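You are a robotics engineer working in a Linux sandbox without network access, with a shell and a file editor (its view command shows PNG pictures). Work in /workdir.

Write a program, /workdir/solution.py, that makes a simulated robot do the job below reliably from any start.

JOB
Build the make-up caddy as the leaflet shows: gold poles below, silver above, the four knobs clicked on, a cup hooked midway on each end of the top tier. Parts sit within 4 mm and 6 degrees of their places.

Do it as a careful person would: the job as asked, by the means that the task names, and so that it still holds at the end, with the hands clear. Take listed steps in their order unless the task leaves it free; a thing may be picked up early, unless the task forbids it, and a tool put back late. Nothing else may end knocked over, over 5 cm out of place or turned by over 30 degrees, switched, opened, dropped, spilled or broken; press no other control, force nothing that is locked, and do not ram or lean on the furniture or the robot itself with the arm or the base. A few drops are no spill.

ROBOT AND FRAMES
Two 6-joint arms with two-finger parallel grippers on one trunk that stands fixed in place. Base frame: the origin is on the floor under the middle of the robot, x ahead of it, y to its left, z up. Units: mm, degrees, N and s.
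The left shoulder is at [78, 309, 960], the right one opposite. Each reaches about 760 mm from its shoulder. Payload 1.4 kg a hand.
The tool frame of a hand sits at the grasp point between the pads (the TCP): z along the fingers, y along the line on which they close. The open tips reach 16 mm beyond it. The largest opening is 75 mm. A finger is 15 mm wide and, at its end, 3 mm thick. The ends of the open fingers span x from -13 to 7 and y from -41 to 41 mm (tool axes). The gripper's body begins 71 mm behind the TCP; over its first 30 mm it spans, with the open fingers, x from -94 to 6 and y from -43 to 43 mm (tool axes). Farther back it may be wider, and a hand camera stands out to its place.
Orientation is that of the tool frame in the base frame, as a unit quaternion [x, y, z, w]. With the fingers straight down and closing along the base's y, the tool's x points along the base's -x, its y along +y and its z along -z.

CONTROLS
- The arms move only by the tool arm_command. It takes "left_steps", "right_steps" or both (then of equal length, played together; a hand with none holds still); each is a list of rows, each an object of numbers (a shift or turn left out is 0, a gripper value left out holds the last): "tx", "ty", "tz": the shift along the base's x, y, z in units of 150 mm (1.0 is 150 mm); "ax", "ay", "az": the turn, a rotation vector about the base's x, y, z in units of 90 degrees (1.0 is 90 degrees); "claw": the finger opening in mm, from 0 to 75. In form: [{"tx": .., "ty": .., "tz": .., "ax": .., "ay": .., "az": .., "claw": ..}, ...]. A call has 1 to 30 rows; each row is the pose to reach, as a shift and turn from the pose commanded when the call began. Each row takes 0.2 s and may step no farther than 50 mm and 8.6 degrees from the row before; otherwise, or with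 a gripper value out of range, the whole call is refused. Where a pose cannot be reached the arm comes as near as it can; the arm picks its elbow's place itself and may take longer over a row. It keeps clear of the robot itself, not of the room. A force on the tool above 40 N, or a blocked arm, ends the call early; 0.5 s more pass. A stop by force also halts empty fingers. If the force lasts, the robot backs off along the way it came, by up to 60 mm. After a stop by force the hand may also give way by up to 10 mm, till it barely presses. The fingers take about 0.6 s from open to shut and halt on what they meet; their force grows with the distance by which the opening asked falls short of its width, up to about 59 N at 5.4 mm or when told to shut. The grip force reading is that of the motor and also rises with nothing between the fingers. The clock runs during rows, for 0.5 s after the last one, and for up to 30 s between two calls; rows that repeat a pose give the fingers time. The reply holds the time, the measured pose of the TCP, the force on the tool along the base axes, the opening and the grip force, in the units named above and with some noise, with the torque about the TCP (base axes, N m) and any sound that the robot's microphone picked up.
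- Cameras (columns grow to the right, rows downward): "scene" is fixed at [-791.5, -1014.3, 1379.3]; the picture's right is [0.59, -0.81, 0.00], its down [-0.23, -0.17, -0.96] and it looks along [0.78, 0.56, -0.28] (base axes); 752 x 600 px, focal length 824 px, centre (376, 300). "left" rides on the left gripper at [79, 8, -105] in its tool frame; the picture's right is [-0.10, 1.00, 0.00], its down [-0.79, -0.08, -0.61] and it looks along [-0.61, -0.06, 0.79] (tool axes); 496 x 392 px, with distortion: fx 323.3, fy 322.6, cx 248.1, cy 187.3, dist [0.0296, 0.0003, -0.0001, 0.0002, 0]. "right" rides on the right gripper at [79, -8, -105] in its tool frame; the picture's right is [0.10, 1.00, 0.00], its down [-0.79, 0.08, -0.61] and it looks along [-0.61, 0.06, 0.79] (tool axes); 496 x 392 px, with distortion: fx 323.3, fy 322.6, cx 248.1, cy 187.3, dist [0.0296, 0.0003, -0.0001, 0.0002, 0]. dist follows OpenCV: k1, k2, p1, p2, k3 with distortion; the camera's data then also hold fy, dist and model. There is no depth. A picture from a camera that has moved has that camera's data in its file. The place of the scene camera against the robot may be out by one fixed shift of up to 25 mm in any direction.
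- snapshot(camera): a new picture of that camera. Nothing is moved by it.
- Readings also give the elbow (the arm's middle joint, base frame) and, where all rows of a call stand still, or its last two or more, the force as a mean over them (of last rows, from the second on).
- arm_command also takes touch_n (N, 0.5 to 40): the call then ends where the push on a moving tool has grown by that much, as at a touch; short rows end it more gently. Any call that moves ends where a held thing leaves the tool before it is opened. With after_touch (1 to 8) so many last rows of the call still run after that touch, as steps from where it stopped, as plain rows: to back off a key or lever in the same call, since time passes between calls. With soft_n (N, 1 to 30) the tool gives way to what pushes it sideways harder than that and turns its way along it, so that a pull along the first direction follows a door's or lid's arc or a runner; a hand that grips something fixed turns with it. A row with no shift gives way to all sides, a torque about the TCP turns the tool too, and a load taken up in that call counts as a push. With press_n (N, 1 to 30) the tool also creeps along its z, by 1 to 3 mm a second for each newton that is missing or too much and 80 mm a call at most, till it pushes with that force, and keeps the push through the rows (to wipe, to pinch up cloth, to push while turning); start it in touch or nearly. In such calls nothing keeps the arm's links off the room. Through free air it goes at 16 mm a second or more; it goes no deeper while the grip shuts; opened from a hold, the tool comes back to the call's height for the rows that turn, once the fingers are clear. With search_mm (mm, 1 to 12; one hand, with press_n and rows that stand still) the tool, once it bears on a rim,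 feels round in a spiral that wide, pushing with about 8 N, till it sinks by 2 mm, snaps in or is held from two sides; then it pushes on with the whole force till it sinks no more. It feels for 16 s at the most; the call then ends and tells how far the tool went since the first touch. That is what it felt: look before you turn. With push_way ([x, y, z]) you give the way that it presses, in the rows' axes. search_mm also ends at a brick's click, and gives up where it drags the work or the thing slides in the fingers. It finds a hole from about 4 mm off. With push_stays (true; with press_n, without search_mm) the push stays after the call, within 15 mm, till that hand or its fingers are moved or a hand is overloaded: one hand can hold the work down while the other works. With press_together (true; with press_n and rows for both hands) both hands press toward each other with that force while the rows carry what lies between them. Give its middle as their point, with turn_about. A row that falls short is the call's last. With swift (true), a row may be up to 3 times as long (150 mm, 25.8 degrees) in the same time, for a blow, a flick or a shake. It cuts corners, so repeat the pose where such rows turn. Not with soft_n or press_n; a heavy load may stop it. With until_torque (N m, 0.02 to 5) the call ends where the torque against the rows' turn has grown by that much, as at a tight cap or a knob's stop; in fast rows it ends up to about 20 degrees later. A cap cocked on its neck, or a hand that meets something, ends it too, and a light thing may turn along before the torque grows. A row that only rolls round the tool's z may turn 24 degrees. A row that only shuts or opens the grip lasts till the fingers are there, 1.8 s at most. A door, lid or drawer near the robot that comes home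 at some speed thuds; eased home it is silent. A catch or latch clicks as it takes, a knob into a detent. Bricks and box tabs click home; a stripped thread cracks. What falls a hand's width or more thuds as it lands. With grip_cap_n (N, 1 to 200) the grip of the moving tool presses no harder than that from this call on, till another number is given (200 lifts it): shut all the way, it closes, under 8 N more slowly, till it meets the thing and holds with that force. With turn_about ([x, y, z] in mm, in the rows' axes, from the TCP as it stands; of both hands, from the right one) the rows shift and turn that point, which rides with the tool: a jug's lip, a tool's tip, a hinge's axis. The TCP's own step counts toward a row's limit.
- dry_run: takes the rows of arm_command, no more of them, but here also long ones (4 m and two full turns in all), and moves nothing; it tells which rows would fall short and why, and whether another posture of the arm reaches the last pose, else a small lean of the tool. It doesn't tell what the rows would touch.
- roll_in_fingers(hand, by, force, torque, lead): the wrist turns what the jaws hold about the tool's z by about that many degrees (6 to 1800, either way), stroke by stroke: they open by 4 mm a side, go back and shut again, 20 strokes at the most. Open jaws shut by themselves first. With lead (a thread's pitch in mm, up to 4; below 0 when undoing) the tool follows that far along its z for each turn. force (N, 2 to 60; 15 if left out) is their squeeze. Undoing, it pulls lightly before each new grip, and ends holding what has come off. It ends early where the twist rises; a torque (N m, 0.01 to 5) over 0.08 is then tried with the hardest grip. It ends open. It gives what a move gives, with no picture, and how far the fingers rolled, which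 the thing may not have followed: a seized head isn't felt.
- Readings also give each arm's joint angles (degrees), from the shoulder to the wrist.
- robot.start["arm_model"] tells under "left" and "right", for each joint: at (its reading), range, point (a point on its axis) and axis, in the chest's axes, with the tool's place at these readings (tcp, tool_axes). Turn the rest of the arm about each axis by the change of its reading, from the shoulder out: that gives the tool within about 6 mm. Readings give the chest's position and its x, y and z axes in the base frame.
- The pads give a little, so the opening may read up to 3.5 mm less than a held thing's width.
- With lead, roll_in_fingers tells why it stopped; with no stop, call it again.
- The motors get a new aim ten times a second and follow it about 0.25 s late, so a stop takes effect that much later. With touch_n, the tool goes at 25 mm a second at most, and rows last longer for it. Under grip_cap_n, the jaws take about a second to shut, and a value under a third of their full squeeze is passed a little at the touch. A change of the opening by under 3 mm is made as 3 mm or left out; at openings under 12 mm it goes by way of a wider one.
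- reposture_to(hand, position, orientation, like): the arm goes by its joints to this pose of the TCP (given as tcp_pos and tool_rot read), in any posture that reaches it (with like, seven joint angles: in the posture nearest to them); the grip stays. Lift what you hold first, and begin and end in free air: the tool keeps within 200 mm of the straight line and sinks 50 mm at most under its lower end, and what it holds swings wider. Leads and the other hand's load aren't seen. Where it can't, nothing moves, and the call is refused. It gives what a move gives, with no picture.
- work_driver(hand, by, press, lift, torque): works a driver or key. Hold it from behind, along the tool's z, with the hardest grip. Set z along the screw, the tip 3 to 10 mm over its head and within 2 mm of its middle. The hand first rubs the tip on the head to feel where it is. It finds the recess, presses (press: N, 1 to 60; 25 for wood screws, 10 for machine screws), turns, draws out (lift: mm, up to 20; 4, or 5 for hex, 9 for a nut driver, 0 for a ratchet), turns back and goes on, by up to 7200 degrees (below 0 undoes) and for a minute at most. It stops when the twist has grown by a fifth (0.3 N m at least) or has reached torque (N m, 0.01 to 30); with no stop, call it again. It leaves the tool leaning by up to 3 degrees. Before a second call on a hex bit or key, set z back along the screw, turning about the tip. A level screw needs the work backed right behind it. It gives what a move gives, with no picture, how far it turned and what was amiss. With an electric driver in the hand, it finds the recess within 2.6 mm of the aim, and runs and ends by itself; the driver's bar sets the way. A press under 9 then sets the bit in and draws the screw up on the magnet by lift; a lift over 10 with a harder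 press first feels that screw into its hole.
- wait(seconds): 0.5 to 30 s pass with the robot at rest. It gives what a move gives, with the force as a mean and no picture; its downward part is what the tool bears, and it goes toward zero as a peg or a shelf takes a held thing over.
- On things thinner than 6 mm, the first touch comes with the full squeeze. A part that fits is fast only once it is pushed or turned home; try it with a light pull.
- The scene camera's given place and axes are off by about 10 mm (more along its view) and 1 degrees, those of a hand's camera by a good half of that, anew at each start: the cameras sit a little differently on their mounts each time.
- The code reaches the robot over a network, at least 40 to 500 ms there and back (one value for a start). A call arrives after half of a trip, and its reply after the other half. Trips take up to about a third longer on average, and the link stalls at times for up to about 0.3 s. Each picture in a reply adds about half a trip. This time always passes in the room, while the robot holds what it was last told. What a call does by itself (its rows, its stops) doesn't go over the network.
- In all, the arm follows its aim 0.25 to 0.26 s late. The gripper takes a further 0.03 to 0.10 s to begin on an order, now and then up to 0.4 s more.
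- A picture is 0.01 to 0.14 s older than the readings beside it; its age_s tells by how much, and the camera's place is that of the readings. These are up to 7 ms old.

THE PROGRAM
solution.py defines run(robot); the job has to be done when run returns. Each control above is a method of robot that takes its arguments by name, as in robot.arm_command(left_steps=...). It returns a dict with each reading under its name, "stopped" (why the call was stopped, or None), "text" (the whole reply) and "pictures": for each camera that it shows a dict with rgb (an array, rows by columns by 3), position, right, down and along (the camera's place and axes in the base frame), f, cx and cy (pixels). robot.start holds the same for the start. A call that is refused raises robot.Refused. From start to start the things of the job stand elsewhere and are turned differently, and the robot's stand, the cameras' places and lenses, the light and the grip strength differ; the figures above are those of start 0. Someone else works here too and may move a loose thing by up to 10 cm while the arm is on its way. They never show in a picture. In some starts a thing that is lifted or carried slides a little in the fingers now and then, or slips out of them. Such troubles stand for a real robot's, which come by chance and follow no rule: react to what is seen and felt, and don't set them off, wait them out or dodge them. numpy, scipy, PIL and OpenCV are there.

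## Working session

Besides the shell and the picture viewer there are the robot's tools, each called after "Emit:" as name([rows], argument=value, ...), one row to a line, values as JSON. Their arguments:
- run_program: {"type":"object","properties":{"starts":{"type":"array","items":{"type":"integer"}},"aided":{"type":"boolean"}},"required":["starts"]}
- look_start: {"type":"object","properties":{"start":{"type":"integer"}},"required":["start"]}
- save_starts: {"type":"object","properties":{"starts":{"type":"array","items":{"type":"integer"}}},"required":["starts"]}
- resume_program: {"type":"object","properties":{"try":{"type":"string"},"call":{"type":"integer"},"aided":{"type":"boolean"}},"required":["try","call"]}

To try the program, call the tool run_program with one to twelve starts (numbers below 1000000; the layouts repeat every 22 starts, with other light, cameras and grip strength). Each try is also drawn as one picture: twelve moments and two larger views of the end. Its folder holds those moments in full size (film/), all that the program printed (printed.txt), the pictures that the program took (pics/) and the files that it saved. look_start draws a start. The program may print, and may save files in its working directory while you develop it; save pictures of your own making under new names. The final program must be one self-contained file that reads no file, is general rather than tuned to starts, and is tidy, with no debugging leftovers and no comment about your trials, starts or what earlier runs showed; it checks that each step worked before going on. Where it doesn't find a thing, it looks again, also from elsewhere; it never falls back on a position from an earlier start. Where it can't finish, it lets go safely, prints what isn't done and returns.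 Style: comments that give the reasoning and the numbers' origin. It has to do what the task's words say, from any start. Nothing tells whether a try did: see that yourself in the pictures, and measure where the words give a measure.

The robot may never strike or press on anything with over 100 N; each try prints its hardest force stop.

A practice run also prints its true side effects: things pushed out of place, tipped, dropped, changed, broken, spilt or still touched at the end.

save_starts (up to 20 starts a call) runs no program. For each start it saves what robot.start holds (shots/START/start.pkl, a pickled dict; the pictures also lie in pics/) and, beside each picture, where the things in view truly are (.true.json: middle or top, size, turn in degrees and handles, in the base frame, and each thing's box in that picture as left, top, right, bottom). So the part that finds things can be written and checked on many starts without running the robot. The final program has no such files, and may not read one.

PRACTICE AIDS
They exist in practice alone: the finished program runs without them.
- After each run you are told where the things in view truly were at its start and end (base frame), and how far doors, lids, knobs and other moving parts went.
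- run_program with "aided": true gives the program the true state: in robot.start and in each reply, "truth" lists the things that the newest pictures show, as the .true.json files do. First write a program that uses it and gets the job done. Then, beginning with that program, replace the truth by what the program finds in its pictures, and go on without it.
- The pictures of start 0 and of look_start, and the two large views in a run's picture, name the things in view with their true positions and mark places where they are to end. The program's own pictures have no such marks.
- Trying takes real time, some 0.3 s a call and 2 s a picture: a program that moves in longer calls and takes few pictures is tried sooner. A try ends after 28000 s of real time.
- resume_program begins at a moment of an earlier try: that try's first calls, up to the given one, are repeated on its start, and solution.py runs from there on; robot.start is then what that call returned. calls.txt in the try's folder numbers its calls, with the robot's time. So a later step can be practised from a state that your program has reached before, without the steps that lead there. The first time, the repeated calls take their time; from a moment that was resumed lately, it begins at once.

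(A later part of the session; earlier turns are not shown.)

```bash
cd /workdir; cat dev/src/70_planning.py
```

```text
# ------------------------------------------------------------------------------------- planning

RANDOM = np.random.default_rng(1)
FAR = 25.0                                                  # clearances beyond this are all alike
SWING = np.array([10, 10, 8, 4.5, 3.5, 2])                  # mm that a degree of each joint moves the hand
DECK_EDGE, DECK_TOP = 175.0, 857.0                          # the deck that the arms stand on
DECK = shift(DECK_EDGE - 100, 0, DECK_TOP - 32), (100, 425, 32)         # boxes: their middle and half sizes
TRUNK = shift(0, 0, 1300), (60, 60, 500)
# The leaflet's easel stands behind the mat's right half; this is a box around it in the mat's frame.
LEAFLET = shift(397, -327, 120) @ turn(Z, -77), (220, 106, 145)


def ball_centres(arm, q, width, load=None):
    """Centres and radii of an arm's balls at read joint angles; `load` adds points in the tool frame."""
    balls = arm_balls(arm.side, round(width))
    if load is not None:
        balls = np.r_[balls, np.c_[np.full(len(load), 6), load, np.zeros(len(load))]]
    frames = link_frames(arm.side, q + arm.offsets)
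    centres = np.empty(q.shape[:-1] + (len(balls), 3))
    for link in set(balls[:, 0]):
        centres[..., balls[:, 0] == link, :] = apply(frames[int(link)], balls[balls[:, 0] == link, 1:4])
    return centres, balls[:, 4] + 3 * (balls[:, 4] > 14)    # the big balls are the rougher fit


def arm_cloud(arm, q, width, load=None):
    centres, radii = ball_centres(arm, q, width, load)
    big = radii > 7
    return np.r_[centres[~big], (centres[big, None] + radii[big, None, None] * BALL).reshape(-1, 3)]


def box_distance(points, T, half_sizes):
    beyond = abs(apply(inverse(T), points)) - half_sizes
    return norm(np.maximum(beyond, 0)) + np.minimum(beyond.max(-1), 0)


class Space:
    """What must not be touched: points on the things, the mat, the table and a few boxes."""

    def __init__(self, mat, clouds, floor=MAT_TOP - MAT_THICKNESS):
        self.mat, self.clouds, self.floor = mat, clouds, floor
        self.tree = cKDTree(np.concatenate([np.zeros((1, 3)), *clouds]), balanced_tree=False, compact_nodes=False)

    def plus(self, *clouds):
        return Space(self.mat, [*self.clouds, *clouds], self.floor)

    def tree_distance(self, centres, radii):
        """From each ball to the nearest of the points."""
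        radii, gaps = np.broadcast_to(radii, centres.shape[:-1]), np.zeros(centres.shape[:-1])
        for group in (radii < 14, radii >= 14):
            gaps[group] = self.tree.query(centres[group], distance_upper_bound=FAR + radii[group].max(initial=0))[0]
        return np.minimum(gaps - radii, FAR)

    def distance(self, centres, radii):
        """From each ball to the nearest thing."""
        boxes = DECK, TRUNK, (self.mat @ LEAFLET[0], LEAFLET[1])
        return np.minimum(self.tree_distance(centres, radii), np.min([box_distance(centres, *b) for b in boxes], 0) - radii)

    def height(self, centres, radii=0.0):
        """From each ball to the mat or the table."""
        above_mat = box_distance(centres, self.mat @ shift(z=-50), (MAT_X, MAT_Y, 50))
        return np.minimum(above_mat, centres[..., Z] - self.floor) - radii

    def gaps(self, arm, q, width, load=None):
        """An arm's clearance, and how far it stays above parts that may lie where they are not known to be."""
        centres, radii = ball_centres(arm, q, width, load)
        return np.stack([np.minimum(self.distance(centres, radii), self.height(centres, radii)).min(-1),
                         (centres[..., Z] - radii).min(-1) - MAT_TOP - BASE_RIM + 5], -1)

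    def clearance(self, arm, q, width, load=None):
        return self.gaps(arm, q, width, load)[..., 0]


def straight(a, b, spacing):
    return a + np.linspace(0, 1, int(norm((b - a) * SWING) / spacing) + 2)[:, None] * (b - a)


def find_path(arm, space, goal, load=None, room=15.0):
    """The joint angles at the corners of a short free way to the goal, or None. It is a random
    roadmap whose legs are checked only when the shortest way uses them."""
    ends = np.array([arm.q, goal])
    at_ends = space.gaps(arm, ends, arm.width, load)

    def free(q):
        # Near an end that is itself tight, the way only has to widen as it leaves.
        needed = (at_ends - 1 + 0.1 * norm((q[:, None] - ends) * SWING)[..., None]).min(1)
        return (space.gaps(arm, q, arm.width, load) >= np.minimum(needed, room)).all(-1)

    if free(straight(*ends, 12)).all():
        return ends
    for count in (150, 600):
        up, back = grid((40, 90, 150), (0, 60, 140))
        tools = forward(arm.side, ends)[:, None]
        away = unit((tools[..., :3, 3] - shoulder(arm.side)) * [1, 1, 0]) * back[:, None]
        raised = backward(arm.side, shift(-away[..., X], -away[..., Y], up) @ tools).reshape(-1, 6)
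        scatter = RANDOM.normal(size=(count, 6)) * [25, 25, 25, 25, 15, 20] * RANDOM.uniform(0.2, 1.3, (count, 1))
        nodes = np.r_[raised, ends[0] + RANDOM.uniform(0, 1, (count, 1)) * (ends[1] - ends[0]) + scatter]
        nodes = nodes[joint_margin(nodes) > 3]
        nodes = np.r_[ends, nodes[free(nodes)]]
        lengths, checked = norm((nodes[:, None] - nodes) * SWING) + 40, set()
        while len(checked) < count:
            previous = dijkstra(lengths, indices=1, return_predecessors=True)[1]
            if previous[0] < 0:
                break
            way = [0]
            while way[-1] != 1:
                way.append(previous[way[-1]])
            for leg in set(itertools.pairwise(way)) - checked:
                checked.add(leg)
                if not free(straight(*nodes[list(leg)], 12)).all():
                    lengths[leg] = lengths[leg[::-1]] = 0           # no leg
                    break
            else:
                return nodes[way]
    return None


def viewpoints(arm, space, targets, distances, tilts, wanted=150, count=3000):
    """Random free postures whose camera faces one of the targets. Gives joints and cameras."""
    def between(limits):
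        return RANDOM.uniform(*limits, count)

    mount, joints = arm.mount.T, np.zeros((0, 6))
    for _ in range(8):
        cameras = pointing(between((-150, 150)), between(tilts)) @ mount @ turn(Z, between((-20, 20)))
        # The target shows just beyond the fingertips, where the picture is free all across.
        ray = unit(np.c_[between((-0.1, 0.1)), between((-0.25, -0.1)), np.ones(count)]) * between(distances)[:, None]
        cameras[:, :3, 3] = targets[RANDOM.integers(len(targets), size=count)]
        q = backward(arm.side, cameras @ shift(*-ray.T) @ inverse(mount)) - arm.offsets
        q = q[joint_margin(q) > 6][:600]
        joints = np.r_[joints, q[space.clearance(arm, q, 75) > 20]]
        if len(joints) >= wanted:
            break
    return joints, forward(arm.side, joints + arm.offsets) @ mount


def line_of_sight(space, cameras, targets, short_of):
    """For each camera and target, whether the way between is free until so many mm before the target."""
    toward = cameras[:, None, :3, 3] - targets
    points = targets[:, None] + unit(toward)[:, :, None] * np.arange(short_of, 260, 8.0)[:, None]
    beyond = np.arange(short_of, 260, 8.0) > norm(toward)[..., None]
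    return ((space.tree.query(points, distance_upper_bound=6)[0] > 5) | beyond).all(-1)


# --------------------------------------------------------------------------------------- grasps

Grasp = collections.namedtuple("Grasp", "T width opening cost")     # T: the tool in the part's frame
Move = collections.namedtuple("Move", "cost thing arm grasp start goal")
SLACK = 2.5         # mm or degrees of the planned margins that may be used up once a part is in the hand
HOVER = {BASE: 45, TIER: 45, GOLD: 70, SILVER: 60, KNOB: 45, CUP: 50}       # the fingers are then clear above it


def finger_drop(tilt):
    """How far the fingertips' lowest corner lies under the TCP."""
    return 16 * math.cos(math.radians(tilt)) + 7 * abs(math.sin(math.radians(tilt)))


@functools.cache
def grasps_of(kind, makeshift=False):
    """The ways to hold a part. For round parts, `likenesses` supplies the turn about their axis.
    Makeshift grasps only serve to get a knob out of a tight or far place."""
    found = []
    if kind in (GOLD, SILVER):
        top = GOLD_SHOULDER if kind is GOLD else SILVER_SHOULDER
        holds = (14, 3, 5, 0), (28, 3, 10, 0.3), (28, 0, 12.5, 0.8)        # the last is for a pole that lies
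        for (below, across, depth, cost), tilt in itertools.product(holds, range(-140, 141, 10)):
            found.append(Grasp(shift(z=top - below) @ pointing(0, tilt) @ shift(across, 0, -depth), 14, 34,
                               cost + abs(abs(tilt) - 40) / 100))
    if kind is KNOB:        # by the ball, near the tips, since the ball lies only 10 mm above the table
        for tilt, (depth, opening, cost) in itertools.product(range(-150, 151, 6), ((10, 35, 0), (12.5, 29, 1))):
            found.append(Grasp(shift(z=BALL_HEIGHT) @ pointing(0, tilt) @ shift(1, 0, -depth), 21, opening, cost))
    if kind is KNOB and makeshift:      # askew by the ball, or from the ball to the stem's end
        lying = resting_poses(KNOB)[0]
        ball, end = apply(lying, [[0, 0, BALL_HEIGHT], [0, 0, 0]])
        for heading, tilt, roll in itertools.product(range(0, 360, 15), (-30, 0, 20, 35, 44, 50, 53, 56), (0, -18, 18)):
            tool = pointing(heading, tilt) @ turn(Z, roll) @ shift(1, 0, -12.5)
            reach = abs((end - ball) @ tool[:3, Y])
            middle, width = (ball, 21) if reach < 19 else (ball + 0.35 * (end - ball), 12 + reach)
            if roll == 0 or tilt > 45:
                found.append(Grasp(inverse(lying) @ shift(*middle) @ tool, round(width), 33 if reach < 19 else 48, 2 + abs(roll) / 18))
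    if kind in (BASE, TIER):        # by a wall, as deep as the floor allows
        for heading, tilt in itertools.product((0, 90, 180, 270), (-30, -15, 0, 15, 30, 40, 50, 58)):
            out, length = (TRAY_Y, TRAY_X) if heading % 180 == 0 else (TRAY_X, TRAY_Y)
            for side, along in itertools.product((1, -1), (0, -15, 15) + (-35, 35, -55) * (length == TRAY_X)):
                z = (BASE_RIM if kind is BASE else TIER_RIM) - 18 + finger_drop(tilt)
                found.append(Grasp(turn(Z, heading) @ shift(along, side * (out - WALL / 2), z) @ pointing(0, tilt),
                                   WALL, 22, abs(along) / 50 + out / 200))
    if kind is CUP:
        for way, tilt in itertools.product((0, 180), range(-120, 121, 10)):
            z, tool = CUP_RIM - 17 + finger_drop(tilt), turn(Z, way) @ pointing(0, tilt)
            found.append(Grasp(shift(-3, 0, 26) @ tool @ shift(z=-4), 2 * CUP_Y, 64, 0.3))                 # across it
            if abs(tilt) <= 60:
                found.append(Grasp(shift(1.4 - CUP_X, 0, z) @ turn(Z, 90) @ tool, WALL, 20, 0.2))     # by a wall
                found += [Grasp(shift(-3, s * (CUP_Y - 1.4), z) @ tool, WALL, 20, 0.6) for s in (1, -1)]
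    own = cKDTree(kind.skin)

    def fits(grasp):
        balls = arm_balls(0, grasp.opening)
        balls = balls[balls[:, 0] == 6]
        return (own.query(apply(grasp.T, balls[:, 1:4]))[0] - balls[:, 4] - 8 * (balls[:, 4] > 14)).min() > 3

    return [grasp for grasp in found if fits(grasp)]


def likenesses(kind, T, leans=(0, -12, 12, -24, 24)):
    """The poses that look the same as T. A lying round part keeps only those with y about level."""
    if kind is CUP:
        return T[None]
    if kind in (BASE, TIER):
        return T @ turn(Z, [0, 180])
    if T[Z, Z] > 0.85:
        return T @ turn(Z, np.arange(0, 360, 15))
    return T @ turn(Z, math.degrees(math.atan2(T[Z, Y], T[Z, X])) + np.add(*grid((0, 180), leans)))


def grasp_costs(arm, space, kind, grasps, poses, wanted=True, slack=0):
    """For each pose and grasp, how awkward it is to come straight down to it; infinite if impossible."""
    tools = poses[:, None] @ np.array([g.T for g in grasps])
    q = backward(arm.side, shift(z=np.array([0, 0.4, 1]) * HOVER[kind])[:, None, None] @ tools) - arm.offsets
    margin = joint_margin(q).min(0) + slack
    # Fingers that point back to their own side put the wrist where the other hand has to watch from.
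    costs = 4 * np.exp(-abs(margin) / 6) + 2.5 * np.maximum(arm.side * tools[..., Y, Z], 0)
    costs[(margin < 3) | (tools[..., Z, Z] > -0.3) | ~np.array(wanted)] = np.inf
    for opening, level in itertools.product({g.opening for g in grasps}, q):
        chosen = np.isfinite(costs) & [g.opening == opening for g in grasps]
        if chosen.any():
            balls = ball_centres(arm, level[chosen], opening)
            gap, height = space.distance(*balls).min(-1) + slack, space.height(*balls).min(-1) + slack + 1
            costs[chosen] += np.where((gap > 1) & (height > 0), 2 * np.exp(-abs(gap) / 4) + np.exp(-abs(height) / 1.5), np.inf)
    return costs


def best_of(arm, space, kind, grasps, T, slack=0):
    """For each grasp, its least cost among T's likenesses, and that likeness."""
    poses = likenesses(kind, T)
    costs = grasp_costs(arm, space, kind, grasps, poses, slack=slack)
    return costs.min(0), poses[costs.argmin(0)]


def present_grasp(thing):
    return Grasp(inverse(thing.guess.T), thing.parent.width, thing.parent.opening, 0)


def ways_to_hold(arms, thing, space, whim=0, makeshift=False):
    """For each arm that can: the grasps, their costs, the likenesses they take, and the slack allowed
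    later on. A part in the hand has just its grasp. `whim` adds chance, lest a failure repeat itself."""
    if thing.parent in arms:
        return [(thing.parent, [present_grasp(thing)], np.zeros(1), [thing.T], SLACK)]
    grasps, ways = grasps_of(thing.kind, makeshift), []
    for arm in arms:
        costs, starts = best_of(arm, space, thing.kind, grasps, thing.T)
        ways.append((arm, grasps, costs + [g.cost for g in grasps] + RANDOM.uniform(0, whim, len(grasps)), starts, 0))
    return ways


def direct_move(ways, thing, goal, space):
    """The best way to bring a thing to the goal without changing the grasp."""
    moves = []
    for arm, grasps, picks, starts, slack in ways:
        puts, goals = best_of(arm, space, thing.kind, grasps, goal, slack)
        k = (picks + puts).argmin()
        moves.append(Move(picks[k] + puts[k], thing, arm, grasps[k], starts[k], goals[k]))
    return min(moves, key=lambda move: move.cost)


def detour(arms, ways, thing, goal, spots, space, later_space):
    """The best move to one of the resting spots, from which a second move reaches the goal."""
    kind = thing.kind
    poses = np.array([likenesses(kind, spot, [0]) for spot in spots])

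    def at_spots(arm, room, grasps, other_end, slack=0):
        wanted = other_end <= min(np.sort(other_end)[:25].max(), 1e3)
        return (grasp_costs(arm, room, kind, grasps, poses.reshape(-1, 4, 4), wanted, slack) + other_end).reshape(len(spots), -1)

    # Where no second move is in sight, a spot nearer to the goal is still a gain.
    seconds, moves = 30 + norm(spots[:, :3, 3] - goal[:3, 3]) / 20, []
    for arm in arms:
        puts = best_of(arm, later_space, kind, grasps_of(kind), goal)[0] + [g.cost for g in grasps_of(kind)]
        seconds = np.minimum(seconds, at_spots(arm, later_space, grasps_of(kind), puts).min(1))
    for arm, grasps, picks, starts, slack in ways:
        costs = at_spots(arm, space, grasps, picks, slack) + seconds[:, None]
        spot, likeness, k = np.unravel_index(costs.argmin(), (*poses.shape[:2], len(grasps)))
        moves.append(Move(costs.min(), thing, arm, grasps[k], starts[k], poses[spot, likeness]))
    return min(moves, key=lambda move: move.cost)
```

```bash
cd /workdir; cat dev/src/80_bench.py
```

```text
# ------------------------------------------------------------------------- moving and looking

TABLE_AREA = (-230, 300), (-490, 490)       # where loose parts can lie within reach, in the mat's frame
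GONE, DOUBTFUL = 0.22, 0.6                  # a part in its believed place gives a merit of 0.4 to 1


class Trouble(Exception):
    """A step did not work out; the message says how."""


def note(*words):
    print(*words)


class Bench:
    """The robot and all that is known about the table: it moves the arms and looks."""

    def __init__(self, robot):
        self.robot, self.belief, self.heard = robot, Belief(), ""
        self.arms = [Arm(self.belief, name) for name in SIDES]
        self.read(robot.start)
        self.homes = {arm: backward(arm.side, shift(270, 430 * arm.side, 1010) @ pointing(20 * arm.side, 0))
                      for arm in self.arms}
        self.mat = self.new(MAT, None, shift(500, 0, MAT_TOP))
        upright = spread((0.5, 0.5, 0.2), (0.4, 0.4, 0))
        self.parts = [self.new(kind, self.mat, shift(ROW_X, side * y), upright)
                      for kind, side in ((GOLD, 1), (SILVER, -1)) for y in ROW_YS]
        fittings = [self.new(kind, self.mat, shift(ROW_X, y)) for kind, ys in ((HOLDER, ROW_YS), (PEG, PEG_YS)) for y in ys]
        self.known = [self.mat, *fittings, *self.parts]
        self.base = self.new(BASE, self.mat, np.eye(4))
        self.parts += [self.base] + [self.new(kind, self.mat, np.eye(4)) for kind in [TIER] * 2 + [CUP] * 2 + [KNOB] * 4]
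        self.floor = MAT_TOP + GOLD_TIP + 15        # until the table has been seen, the arms stay above all parts
        self.suspect = None                         # a place at which things were not as believed

    def new(self, kind, parent, T, covariance=np.zeros((6, 6))):
        return Thing(self.belief, kind, parent, T, covariance)

    def other(self, arm):
        return self.arms[arm is self.arms[0]]

    def held_by(self, arm):
        return next((thing for thing in self.known if thing.parent is arm), None)

    def free_arms(self):
        return [arm for arm in self.arms if not self.held_by(arm)]

    def missing(self):
        return [part for part in self.parts if part not in self.known]

    def lose(self, thing):
        self.suspect = thing.middle
        thing.put(self.mat, thing.T, 0, 0)
        self.known.remove(thing)

    def space(self, without=None, around=None):
        """The things that stand, and the arm `around` as it is now."""
        clouds = [apply(thing.T, thing.kind.skin) for thing in self.known[1:]
                  if thing is not without and thing.parent not in self.arms]
        if around:
            clouds.append(arm_cloud(around, around.q, around.width, self.load(around)))
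        return Space(self.mat.T, clouds, self.floor)

    def load(self, arm):
        """Some 400 points on what the arm holds, in the tool frame."""
        thing = self.held_by(arm)
        return thing and apply(thing.guess.T, thing.kind.skin[::len(thing.kind.skin) // 400 + 1])

    # ------------------------------------------------------------------------------------ moving

    def read(self, reply):
        self.heard += str(reply.get("heard", ""))
        for arm in self.arms:
            turned = Rotation.from_quat(reply[arm.name + "_tool_rot"]).as_matrix()
            arm.read(pose(turned, reply[arm.name + "_tcp_pos"]))
            arm.width, arm.force = max(reply[arm.name + "_gripper_width"], 0), np.array(reply[arm.name + "_ft_force"])

    def command(self, arm, poses, claw=None, origin=None, **options):
        """Plays rows through these read poses. They count from the reading, so the lead that the
        command has over the soft arm is kept."""
        origin = arm.reading if origin is None else origin
        rows = [dict(zip(("tx", "ty", "tz", "ax", "ay", "az"),
                         (step_between(origin, T) / [150, 150, 150, 90, 90, 90]).tolist())) for T in poses]
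        for row in rows if claw is not None else []:
            row["claw"] = float(claw)
        reply = self.robot.arm_command(**{arm.name + "_steps": rows}, **options)
        self.read(reply)
        thing = self.held_by(arm)
        if thing and arm.width < 0.8:       # the thinnest wall still keeps the jaws 1.9 mm apart
            self.lose(thing)
            raise Trouble(f"the {thing.kind.name} slipped out of the {arm.name} hand")
        if reply["stopped"]:
            self.suspect = arm.T[:3, 3]
            raise Trouble(f"the {arm.name} arm was stopped: {reply['stopped']}")

    def grip(self, arm, opening, force=200):
        self.command(arm, [arm.reading] * 3, opening, grip_cap_n=force)

    def make_room(self, arm, postures, width):
        """Sends the other arm home if it is in the way of these postures."""
        other = self.other(arm)
        space = Space(self.mat.T, [arm_cloud(other, other.q, other.width, self.load(other))])
        if space.tree_distance(*ball_centres(arm, np.array(postures), width, self.load(arm))).min() < 13:
            self.travel(other, self.homes[other], polite=False)

    def travel(self, arm, goal, claw=None, polite=True):
        """Takes the arm to these joint angles on a free way. The other arm makes room if it must."""
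        other = self.other(arm)
        if claw is not None and claw < arm.width - 3:
            self.grip(arm, claw)
        if polite:
            self.make_room(arm, [goal], max(arm.width, claw or 0))
        path = find_path(arm, self.space(around=other), goal, self.load(arm))
        if path is None and polite:
            self.travel(other, self.homes[other], polite=False)
            path = find_path(arm, self.space(around=other), goal, self.load(arm))
        if path is None:
            raise Trouble(f"no free way for the {arm.name} arm")
        self.play(arm, path)
        if claw is not None and claw > arm.width + 3:
            self.grip(arm, claw)

    def play(self, arm, path):
        """Rows of at most 40 mm and 7 degrees along the path; shorter ones toward its ends and corners."""
        poses = [arm.reading]
        for a, b in itertools.pairwise(path):
            q = straight(a, b, 10)
            steps = np.array([step_between(A, B) for A, B in itertools.pairwise(forward(arm.side, q))])
            effort = np.r_[0, np.cumsum(np.maximum(norm(steps[:, :3]) / 40, norm(steps[:, 3:]) / 7))]
            count = math.ceil(effort[-1] + 1.2)
            speeds = np.minimum(np.minimum(np.arange(count), np.arange(count)[::-1]) + 0.4, 1)
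            shares = np.interp(np.cumsum(speeds) / speeds.sum() * effort[-1], effort, np.linspace(0, 1, len(q)))
            poses += list(forward(arm.side, a + shares[:, None] * (b - a)))
        for k in range(0, len(poses) - 1, 30):
            self.command(arm, poses[k + 1:k + 31], origin=poses[k])

    def shift_by(self, arm, step, speed=15):
        """Moves the command straight by a step, so many mm a row."""
        count = min(30, math.ceil(max(norm(step[:3]) / speed, norm(step[3:]) / 4, 1)))
        self.command(arm, [stepped(arm.reading, step * (k + 1) / count) for k in range(count)])

    def servo(self, arm, T, tolerance, tries=2, speed=12):
        """Brings the real tool straight to T; the soft arm falls short, so it is sent on by what is left."""
        for _ in range(tries):
            step = step_between(arm.T, T)
            if max(norm(step[:3]), norm(step[3:])) > tolerance:
                self.shift_by(arm, step_between(arm.reading, arm.reading_for(T)), speed)

    # ----------------------------------------------------------------------------------- looking

    def picture(self, arm):
        reply = self.robot.snapshot(camera=arm.name)
        picture, self.heard = reply["pictures"][arm.name], self.heard + str(reply.get("heard", ""))
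        camera = pose(np.transpose([picture["right"], picture["down"], picture["along"]]), picture["position"])
        arm.read(camera @ inverse(camera_mount(arm.side)))
        return picture

    def view(self, arm, own_slop=False):
        """A new view. One that is to outlast the arm's next move needs a slop of its own."""
        picture = self.picture(arm)
        slop = Guess(self.belief, np.eye(4), SLOP) if own_slop else arm.slop
        blocks = arm.blocks() + self.other(arm).blocks() + [apply(DECK[0], box(*np.outer(DECK[1], (-1, 1))))]
        return View(picture, arm.balance, arm.links(arm.q) + [slop, arm.mount], blocks)

    def fit(self, views, widest=30):
        return fit(self.belief, views, self.known, [thing for thing in self.known if thing.kind is not PEG], widest)

    def merit(self, seen, views, thing):
        """From 0 to 1, how well the pictures bear out a thing's pose. If little of it shows, it tends to a half."""
        share, count = agreement(seen, thing)
        colour = colour_agreement(views, thing, [other for other in self.known if other is not thing])
        note("      merit", thing.kind.name, share, count, colour)
        return (share * min(1, colour / 0.5) * count + 5) / (count + 10)

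    def shake(self, thing, by_chance):
        """Allows that a thing has slid between the pads or been nudged on the table."""
        mover = thing.root()
        if mover.parent in self.arms:
            covariance = mover.doubt((5, 0.5, 5), (2, 8, 2), mover.parent.T)
        else:
            covariance = mover.doubt((6, 6, 1.5), (1.5, 1.5, 3 if mover.kind in (BASE, TIER) else 10))
        mover.guess.loosen(covariance)
        mover.guess.T = mover.guess.T @ twist(by_chance * RANDOM.multivariate_normal(np.zeros(6), covariance))

    def settle(self, views, things):
        """Fits all known things to the views. Those given that fit badly are tried again from other
        poses nearby. Gives their merits."""
        def outcome(start, thing=None, by_chance=0):
            self.belief.restore(start)
            if thing:
                self.shake(thing, by_chance)
            start, seen = self.belief.saved(), self.fit(views)
            return {thing: self.merit(seen, views, thing) for thing in things}, start, self.belief.saved()

        merits, start, end = outcome(self.belief.saved())
        for thing in things:
            for by_chance in (0, 1, 1, 1.5, 1.5) if merits[thing] < DOUBTFUL else ():
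                trial = outcome(start, thing, by_chance)
                if trial[0][thing] > merits[thing] + 0.12:
                    note("    refit", thing.kind.name, merits[thing], trial[0][thing])
                    merits, start, end = trial
                    if merits[thing] > DOUBTFUL:
                        break
        self.belief.restore(end)
        return merits

    def look(self, arms, *things):
        """Takes a picture with each of the arms and makes sure of the things."""
        merits = self.settle([self.view(arm) for arm in arms], things)
        note("    look", [(thing.kind.name, merit) for thing, merit in merits.items()])
        for thing, merit in merits.items():
            if merit < GONE:
                self.suspect = thing.middle
                raise Trouble(f"the {thing.kind.name} is not where it was")

    def calibrate(self, arm):
        """The camera sits up to 17 mm from its given place. Its own fingers, dark against the wall, show where."""
        self.travel(arm, backward(arm.side, shift(450, 430 * arm.side, 1000) @ pointing(20 * arm.side, 38)))
        count = len(self.belief.guesses)
        for opening in (20, 75):
            self.grip(arm, opening)
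            picture = self.picture(arm)
            arm.balance = white_balance([picture])
            body = [corners for link, corners in arm_blocks(arm.side, arm.width)[:1]]
            fingers = [self.new(FINGERS[s], None, shift(y=s * arm.width / 2), spread(0.1, 0.05)) for s in (1, -1)]
            seen = fit(self.belief, [View(picture, arm.balance, [arm.mount], body)], fingers, fingers)
            note("fingers", arm.name, [agreement(seen, finger) for finger in fingers])
        self.belief.forget_from(count)
        arm.lens = View(picture, arm.balance, [arm.mount], [c for link, c in arm_blocks(arm.side, 75) if link == 6])

    def tour(self, spots, count, distances, earlier=()):
        """Takes so many views that between them show the spots as often and as variously as may be."""
        def shown(arm, cameras):
            seen = apply(inverse(cameras), spots)
            visible = arm.lens.shows(arm.lens.pixels(seen), seen[..., Z])
            toward = cameras[:, None, :3, 3] - spots
            visible &= toward[..., Z] * (spots[:, X] - DECK_EDGE) > -toward[..., X] * (DECK_TOP - spots[:, Z])
            return visible * np.minimum(1, 350 / norm(toward)) ** 2 * (unit(toward)[..., Z] > 0.35), unit(toward)

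        space, options, chosen = self.space(), [], []
        for arm in self.free_arms():
            q, cameras = viewpoints(arm, space, spots, distances, (-25, 35), 300)
            worth, toward = shown(arm, cameras)
            if len(spots) < 40:
                worth = worth * line_of_sight(space, cameras, spots, 45)
            options += [[arm, *option] for option in zip(q, worth, toward)]
        taken = [tuple(a[0] for a in shown(self.arms[0], view.T[None])) for view in earlier]
        for _ in range(min(count, len(options))):
            for worth, toward in taken:
                for option in options:      # a spot that has been seen is worth less, most so from the same side
                    option[2] = option[2] * (1 - worth * (0.3 + 0.6 * np.maximum((option[3] * toward).sum(1), 0) ** 8))
            arm, q, *last = options.pop(max(range(len(options)), key=lambda k: options[k][2].sum()))
            chosen.append((arm, q))
            taken = [last]
        views = []
        while chosen:
            arm, q = chosen.pop(min(range(len(chosen)), key=lambda k: norm((chosen[k][1] - chosen[k][0].q) * SWING)
                                    + 1e4 * (chosen[k][0] is not chosen[0][0])))
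            self.travel(arm, q, 75)
            views.append(self.view(arm, own_slop=True))
        return views

    def ground(self, spacing, around=None, radius=0):
        """Points a little above the mat's level: all over the table, or just around a place."""
        points = apply(self.mat.T, np.stack(grid(*(np.arange(*ends, spacing) for ends in TABLE_AREA), [10]), -1))
        return points if around is None else points[norm(points[:, :2] - around[:2]) < radius]

    def survey(self):
        """Finds the mat, the arms' errors and the loose parts."""
        for arm in self.arms:
            self.calibrate(arm)
        count, views = len(self.belief.guesses), []
        for arm, (x, y, heading) in itertools.product(self.arms, ((300, 330, -5), (280, 150, -25))):
            self.travel(arm, backward(arm.side, shift(x, y * arm.side, 1020) @ pointing(heading * arm.side, 0)))
            views.append(self.view(arm, own_slop=True))
        rough = rough_mat(views)
        if rough is None:
            raise Trouble("the mat is not to be seen")
        self.mat.guess.reset(rough, spread((25, 25, 1), (0.05, 0.05, 3)))
        views += self.tour(self.ground(35), 12, (280, 450), views)
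        prior = self.belief.P.copy()
        fit(self.belief, views, self.known, [self.mat], 60)
        self.belief.P = prior       # the same pictures are used again, with the poles to sharpen the fit
        seen = self.fit(views, 12)
        note("mat", untwist(self.mat.T), agreement(seen, self.mat), [arm.offsets for arm in self.arms])
        self.floor = MAT_TOP + HOOK_TOP + 10        # the poles are known now, and the rest is lower than this
        self.find_missing(views, self.ground(20))
        self.belief.forget_from(count)
        self.floor = self.mat.T[Z, 3] - MAT_THICKNESS

    def find(self, kind, views, area, floor, tries, known):
        """Yields the poses of parts of one kind that rest on a floor. Doubtful places get a closer look."""
        (low, high), loose = (area.min(0), area.max(0)), spread(4, (5, 5, 4 if kind in (BASE, TIER) else 20))
        for poses in itertools.islice(rough_poses(views, kind, (low[X], high[X]), (low[Y], high[Y]), floor, known), tries):
            merit, T = best_match(views, kind, poses, known, loose)
            note("find", kind.name, merit, T[:3, 3])
            if 0.2 < merit < 0.6:
                middle, near = apply(poses[0], kind.shape.middle), 170 + 1.2 * kind.shape.radius
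                closer = self.tour(middle + kind.shape.radius * BALL[:12] * [1, 1, 0], 3, (near, near + 70))
                views += closer
                self.fit(closer, 8)
                merit, T = best_match(views, kind, poses + [T], known, loose)
                note("  closer", merit, T[:3, 3])
            if merit > 0.45:
                yield T

    def found(self, thing, T, views):
        thing.put(self.mat, T, 3, 4)
        self.known.append(thing)
        fit(self.belief, views, self.known, [thing], 6)

    def find_missing(self, views, area):
        """Seeks the missing parts on the table, and then in the trays."""
        for kind in (BASE, TIER, CUP, KNOB, GOLD, SILVER):
            floors = [(area, self.mat.T[Z, 3] - 2)]
            floors += [(apply(tray.T, tray.kind.shape.points), tray.T[Z, 3] + (17.5 if tray.kind is BASE else 2))
                       for tray in self.known if tray.kind in (BASE, TIER) and kind not in (BASE, TIER)]
            for points, floor in floors:
                missing = [part for part in self.missing() if part.kind is kind]
                for thing, T in zip(missing, self.find(kind, views, points, floor, len(missing) + 4, self.known)):
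                    self.found(thing, T, views)
```

```bash
cd /workdir; sed -n 1,270p dev/src/90_job.py
```

```text
# -------------------------------------------------------------------------------------- the job

# A place in the caddy: the leaflet's step, the part's kind, which place carries it, its pose on that
# carrier, and how far it slides from first touch to home.
Place = collections.namedtuple("Place", "name step kind carrier T depth")
TRIES = 8               # for each place
TIDY_BEFORE = "base", "gold pole 1", "silver pole 1", "upper tier"      # each time, some part has made way
CUP_PLAY = 4.0          # the hook's slot is 6 mm wide, the tier's wall 2


def caddy_places():
    """In the leaflet's order. The base will stand with its +y side away from the robot; the corners
    on that side come first, as the near poles would be in the way of the hand."""
    def corners(step, kind, carrier, z, depth):
        return [Place(f"{kind.name} {k + 1}", step, kind, carrier, shift(*xy, z), depth) for k, xy in enumerate(CORNERS)]

    gold_pin, silver_pin = GOLD_TIP - GOLD_SHOULDER, SILVER_TIP - SILVER_SHOULDER
    cup = shift(-TRAY_X - CUP_X, 0, TIER_RIM - CUP_RIM)     # against the wall, where it hangs upright
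    places = [Place("base", 1, BASE, None, np.eye(4), 0),
              *corners(2, GOLD, "base", SOCKET_FLOOR, SOCKET_TOP - SOCKET_FLOOR),
              Place("lower tier", 3, TIER, "base", shift(z=SOCKET_FLOOR + GOLD_SHOULDER), gold_pin),
              *corners(4, SILVER, "lower tier", BOSS_TOP, gold_pin - BOSS_TOP),
              Place("upper tier", 5, TIER, "lower tier", shift(z=BOSS_TOP + SILVER_SHOULDER), silver_pin),
              *corners(6, KNOB, "upper tier", BOSS_TOP, silver_pin - BOSS_TOP),
              *(Place(f"cup {k + 1}", 6, CUP, "upper tier", turn(Z, 180 * k) @ cup, CUP_RIM - LIP_END) for k in (0, 1))]
    return {place.name: place for place in places}


PLACES = caddy_places()


def pose_in_caddy(place):
    return place.T if place.carrier is None else pose_in_caddy(PLACES[place.carrier]) @ place.T


def nearest_likeness(kind, T, wanted):
    """The likeness of T that is turned most nearly like `wanted`."""
    if kind in (GOLD, SILVER, KNOB):
        M = inverse(T) @ wanted
        return T @ turn(Z, math.degrees(math.atan2(M[Y, X] - M[X, Y], M[X, X] + M[Y, Y])))
    return max(likenesses(kind, T), key=lambda L: np.trace(L[:3, :3].T @ wanted[:3, :3]))


def miss(thing, goal):
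    """The step from the goal to where the thing is."""
    return step_between(goal, nearest_likeness(thing.kind, thing.T, goal))


class Builder(Bench):
    def __init__(self, robot):
        super().__init__(robot)
        self.filled = {}                        # place name -> the part in it
        self.failures = collections.Counter()   # by place name
        self.site, self.whim = None, 0.0
        self.picked_at = {}                     # part -> the pose from which it was last taken

    def loose(self, *kinds):
        return [part for part in self.parts if part in self.known and part not in self.filled.values()
                and (part.kind in kinds or not kinds)]

    def goal(self, place):
        return self.site if place.carrier is None else self.filled[place.carrier].T @ place.T

    def caddy_cloud(self):
        """Points on the finished caddy."""
        site = self.base.T if self.filled else self.site
        return np.concatenate([apply(site @ pose_in_caddy(place), place.kind.skin) for place in PLACES.values()])[::2]

    def sits(self, thing, place):
        """The task allows 4 mm and 6 degrees."""
        off = miss(thing, self.goal(place))
        return norm(thing.middle - apply(self.goal(place), thing.kind.shape.middle)) < 3.5 and norm(off[3:]) < 5.5

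    # ---------------------------------------------------------------------------------- handling

    def approach(self, arm, tool, height, opening):
        """Takes the hand to a height above a pose of the tool; from there it will go straight down and up."""
        self.make_room(arm, [arm.joints_for(tool)], opening)
        self.travel(arm, arm.joints_for(shift(z=height) @ tool), None if self.held_by(arm) else opening)
        arm.opening, arm.way_up = opening, tool[Z, 3] + height

    def rise(self, arm):
        self.servo(arm, shift(z=arm.way_up - arm.T[Z, 3]) @ arm.T, 4)
        arm.way_up = None

    def allow_slide(self, thing, mm):
        thing.loosen((mm, 0.3 * mm, mm), (0.4 * mm, 1.3 * mm, 0.4 * mm), thing.parent.T)

    def allow_nudge(self):
        self.base.loosen((1, 1, 0.1), (0.1, 0.1, 0.7))

    def pick(self, move):
        arm, thing, grasp = move.arm, move.thing, move.grasp
        if thing.parent is arm:
            return

        def start():
            return nearest_likeness(thing.kind, thing.T, move.start)

        self.approach(arm, start() @ grasp.T, HOVER[thing.kind], grasp.opening)
        thing.loosen((1.5, 1.5, 0.2), (0.3, 0.3, 1.5))
        for height, tolerance in ((22, 2), (0, 0.9)):
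            self.look([arm], thing)
            note("  pick", thing.kind.name, miss(thing, move.start))
            if norm(miss(thing, move.start)[:3]) > 8:
                raise Trouble(f"the {thing.kind.name} has moved")
            self.servo(arm, shift(z=height) @ start() @ grasp.T, tolerance, 2 if height else 3, 10)
        note("  at", step_between(arm.T, start() @ grasp.T), arm.force)
        self.suspect = thing.middle
        if norm(step_between(arm.T, start() @ grasp.T)[:3]) > 5:
            raise Trouble(f"the hand does not get down to the {thing.kind.name}")
        self.grip(arm, 0, 20 if grasp.width > 40 else 200)         # gently across the thin cup
        note("  width", arm.width, grasp.width)
        if not max(0.8, grasp.width - 4) < arm.width < grasp.width + 3:
            raise Trouble(f"the grip missed the {thing.kind.name}")
        self.suspect, self.picked_at[thing] = None, thing.T
        held = inverse(arm.T) @ start()
        held[Y, 3] -= (held @ grasp.T)[Y, 3]                        # the jaws have centred it
        thing.put(arm, arm.T @ held, (1.5, 0.5, 1.5), (1.5, 3, 1.5), arm.T @ shift(z=8))
        self.rise(arm)
        self.look([arm], thing)
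        note("  held", untwist(thing.guess.T @ grasp.T), arm.width)

    def check_hold(self, move):
        """A part that has slid or swivelled in the fingers may need another plan."""
        thing = move.thing
        if grasp_costs(move.arm, self.space(without=thing), thing.kind, [present_grasp(thing)], move.goal[None], slack=SLACK) == np.inf:
            raise Trouble(f"the {thing.kind.name} has shifted in the fingers")

    def release(self, arm, parent, T, *doubt):
        self.held_by(arm).put(parent, T, *doubt)
        self.grip(arm, arm.opening)
        self.rise(arm)

    def steer(self, arm, T, ahead):
        """Moves the command by the step from the real tool to T, and on by another step."""
        step = ahead + step_between(arm.reading, arm.reading_for(T))
        arm.sent = stepped(arm.sent, step)
        self.shift_by(arm, step, 3)
        note("  push", step_between(T, arm.T), arm.T[Z, 3], arm.force, arm.reading[Z, 3] - arm.sent[Z, 3], self.heard)

    def lower(self, arm, tool, height, lowest):
        """Goes down a line in steps till the held part bears. Gives the force that it then bears with.
        Friction alone accounts for about 3 N in the force reading and 4 mm of lag."""
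        arm.sent, idle = arm.reading, arm.force[Z]
        while arm.force[Z] - idle < 4.5 and arm.reading[Z, 3] - arm.sent[Z, 3] < 8 and height() > lowest:
            self.steer(arm, tool(height()), np.array([0, 0, -5, 0, 0, 0]))
        return arm.force[Z] - idle

    def ease(self, arm, T):
        """Takes the load off by sending the command back the way it came, to where the tool is at T."""
        back = step_between(arm.sent, arm.reading_for(T))
        count = math.ceil(max(norm(back[:3]) / 8, norm(back[3:]) / 3))
        self.command(arm, [stepped(arm.sent, back * (k + 1) / count) for k in range(count)], origin=arm.sent)

    def set_down(self, move):
        arm, thing = move.arm, move.thing

        def tool(height):
            return shift(z=height) @ move.goal @ inverse(thing.guess.T)

        self.check_hold(move)
        self.approach(arm, tool(0), HOVER[thing.kind], move.grasp.opening)
        self.allow_slide(thing, 1.5)
        seen = self.settle([self.view(arm)], [thing])[thing] > GONE
        self.check_hold(move)
        if seen:
            self.servo(arm, tool(8), 1.5)
            self.allow_slide(thing, 0.5)
            self.settle([self.view(arm)], [thing])
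        self.lower(arm, tool, lambda: miss(thing, move.goal)[Z], 0.5)
        note("  down", miss(thing, move.goal), arm.force)
        self.release(arm, self.mat, move.goal, (3, 3, 0.3), (0.5, 0.5, 8))
        self.look([arm], thing)
        note("  rests", miss(thing, move.goal))

    def watch(self, watcher, worker, move, place):
        """Sends the watcher to where it sees the joint from the side, clear of the worker's way down."""
        tool = move.goal @ inverse(move.thing.guess.T)
        ends = [worker.joints_for(shift(z=height) @ tool) for height in (0, HOVER[place.kind])]
        clouds = [arm_cloud(worker, q, move.grasp.opening, self.load(worker)) for q in ends]
        big = place.kind is TIER
        target = apply(move.goal, [[0, 0, 15 if big else place.depth + (25 if place.kind is CUP else 4)]])
        space = self.space(around=worker).plus(*clouds)
        q, cameras = viewpoints(watcher, space, target, (230, 330) if big else (150, 320), (-5, 50))
        q, cameras = np.r_[q, [watcher.q]], np.r_[cameras, [watcher.T @ watcher.mount.T]]
        seen = apply(inverse(cameras), target)[:, 0]
        toward, own = cameras[:, :3, 3] - target, (tool @ worker.mount.T)[:3, 3] - target[0]
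        crossing = abs(cross(unit(toward * [1, 1, 0]), unit(own * [1, 1, 0]))[:, Z])
        free = line_of_sight(self.space().plus(arm_cloud(worker, ends[0], worker.width)), cameras, target, 16)[:, 0]
        shown = watcher.lens.shows(watcher.lens.pixels(seen), seen[:, Z]) & (abs(unit(seen)[:, X]) < 0.3)
        merit = (crossing - norm(toward) / 300 - abs(unit(toward)[:, Z] - 0.5) - norm((q - watcher.q) * SWING) / 4000
                 + 2 * free + 3 * shown + RANDOM.uniform(0, self.whim / 3, len(q)))
        merit[-1] += 0.1 - 9 * (space.clearance(watcher, watcher.q, watcher.width) < 15)       # staying put
        note("  watch", merit.max() - 5, len(q), toward[merit.argmax()])
        if merit.argmax() < len(q) - 1:
            self.travel(watcher, q[merit.argmax()], 75)

    def push_home(self, arm, place, tool, height):
        """Lowers the held part till it bears, and presses a knob on till it snaps. Gives whether that
        worked. Under load the soft wrist would drag the light caddy sideways, so each step also steers
        back onto the line, and in the end the command goes back the way it came."""
        self.heard = ""
        newtons = self.lower(arm, tool, height, -6)
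        home, bearing = -6 < height() < 3.5, height() + FLEX * newtons
        if home and place.kind is KNOB:
            for newtons in [5] + [3] * 10:              # it takes about 14 N; the task names 30 at the most
                if not self.snapped() and arm.force[Z] < 30:
                    self.steer(arm, tool(height()), arm.lead_for(newtons))
            home, bearing = self.snapped(), bearing - 1.5
        self.ease(arm, tool(bearing))
        note("  eased", miss(self.held_by(arm), self.goal(place)), arm.force, home, self.heard)
        return home

    def snapped(self):
        return max(self.heard.rfind("snap"), self.heard.rfind("click")) > self.heard.rfind("pop")

    def insert(self, move, place):
        arm, thing, carrier = move.arm, move.thing, self.filled[place.carrier]
        both, aside = [arm, self.other(arm)], np.zeros(2)

        def goal():
            return nearest_likeness(place.kind, self.goal(place), move.goal)

        def height():
            return miss(thing, goal())[Z]

        def tool(z):
            # A cup comes down with the wall in the middle of its slot, and only then goes up against it.
            out = CUP_PLAY / 2 * (place.kind is CUP and z > 7)
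            return shift(*aside * (z > place.depth - 4), z) @ goal() @ shift(-out) @ inverse(thing.guess.T)

        self.check_hold(move)
        self.watch(both[1], arm, move, place)
        self.allow_nudge()
        self.look(both[1:], carrier)
        self.approach(arm, tool(0), max(HOVER[thing.kind], place.depth + 18), move.grasp.opening)
        for attempt in range(4):
            self.allow_slide(thing, 1.5 + attempt)
            self.look(both, thing, carrier)
            self.check_hold(move)
            note("  hover", untwist(thing.guess.T @ move.grasp.T))
            for gap in (12, 3, 3, 3):
                self.servo(arm, tool(place.depth + gap), 0.8 if gap < 5 else 2, speed=10)
                self.allow_slide(thing, 0.4)
                believed = miss(thing, goal())
                self.look(both, thing, carrier)
                note("  gap", gap, miss(thing, goal()), miss(thing, goal()) - believed)
                if gap < 5 and norm(miss(thing, goal()) - believed) < 1:
                    break
            self.servo(arm, tool(place.depth + 3), 0.8)
            if self.push_home(arm, place, tool, height):
                break
            self.servo(arm, shift(z=place.depth + 14 - height()) @ arm.T, 3, speed=6)
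            self.allow_nudge()
            aside = 1.2 * attempt * unit(RANDOM.normal(size=2))     # in case the pictures mislead
        else:
            raise Trouble(f"the {thing.kind.name} does not go home")
        self.release(arm, carrier, goal(), 1.5, 2.5)
        self.allow_nudge()
        if place.kind is KNOB and self.snapped():       # pulling at it now would lift the tier
            self.seat(thing, place)
        self.look(both, thing)
        note("  seated", miss(thing, goal()), self.heard)
        if not thing.seated:
            if place.kind is KNOB or not self.sits(thing, place):
                raise Trouble(f"the {thing.kind.name} does not sit right")
            self.seat(thing, place)

    def seat(self, thing, place):
```

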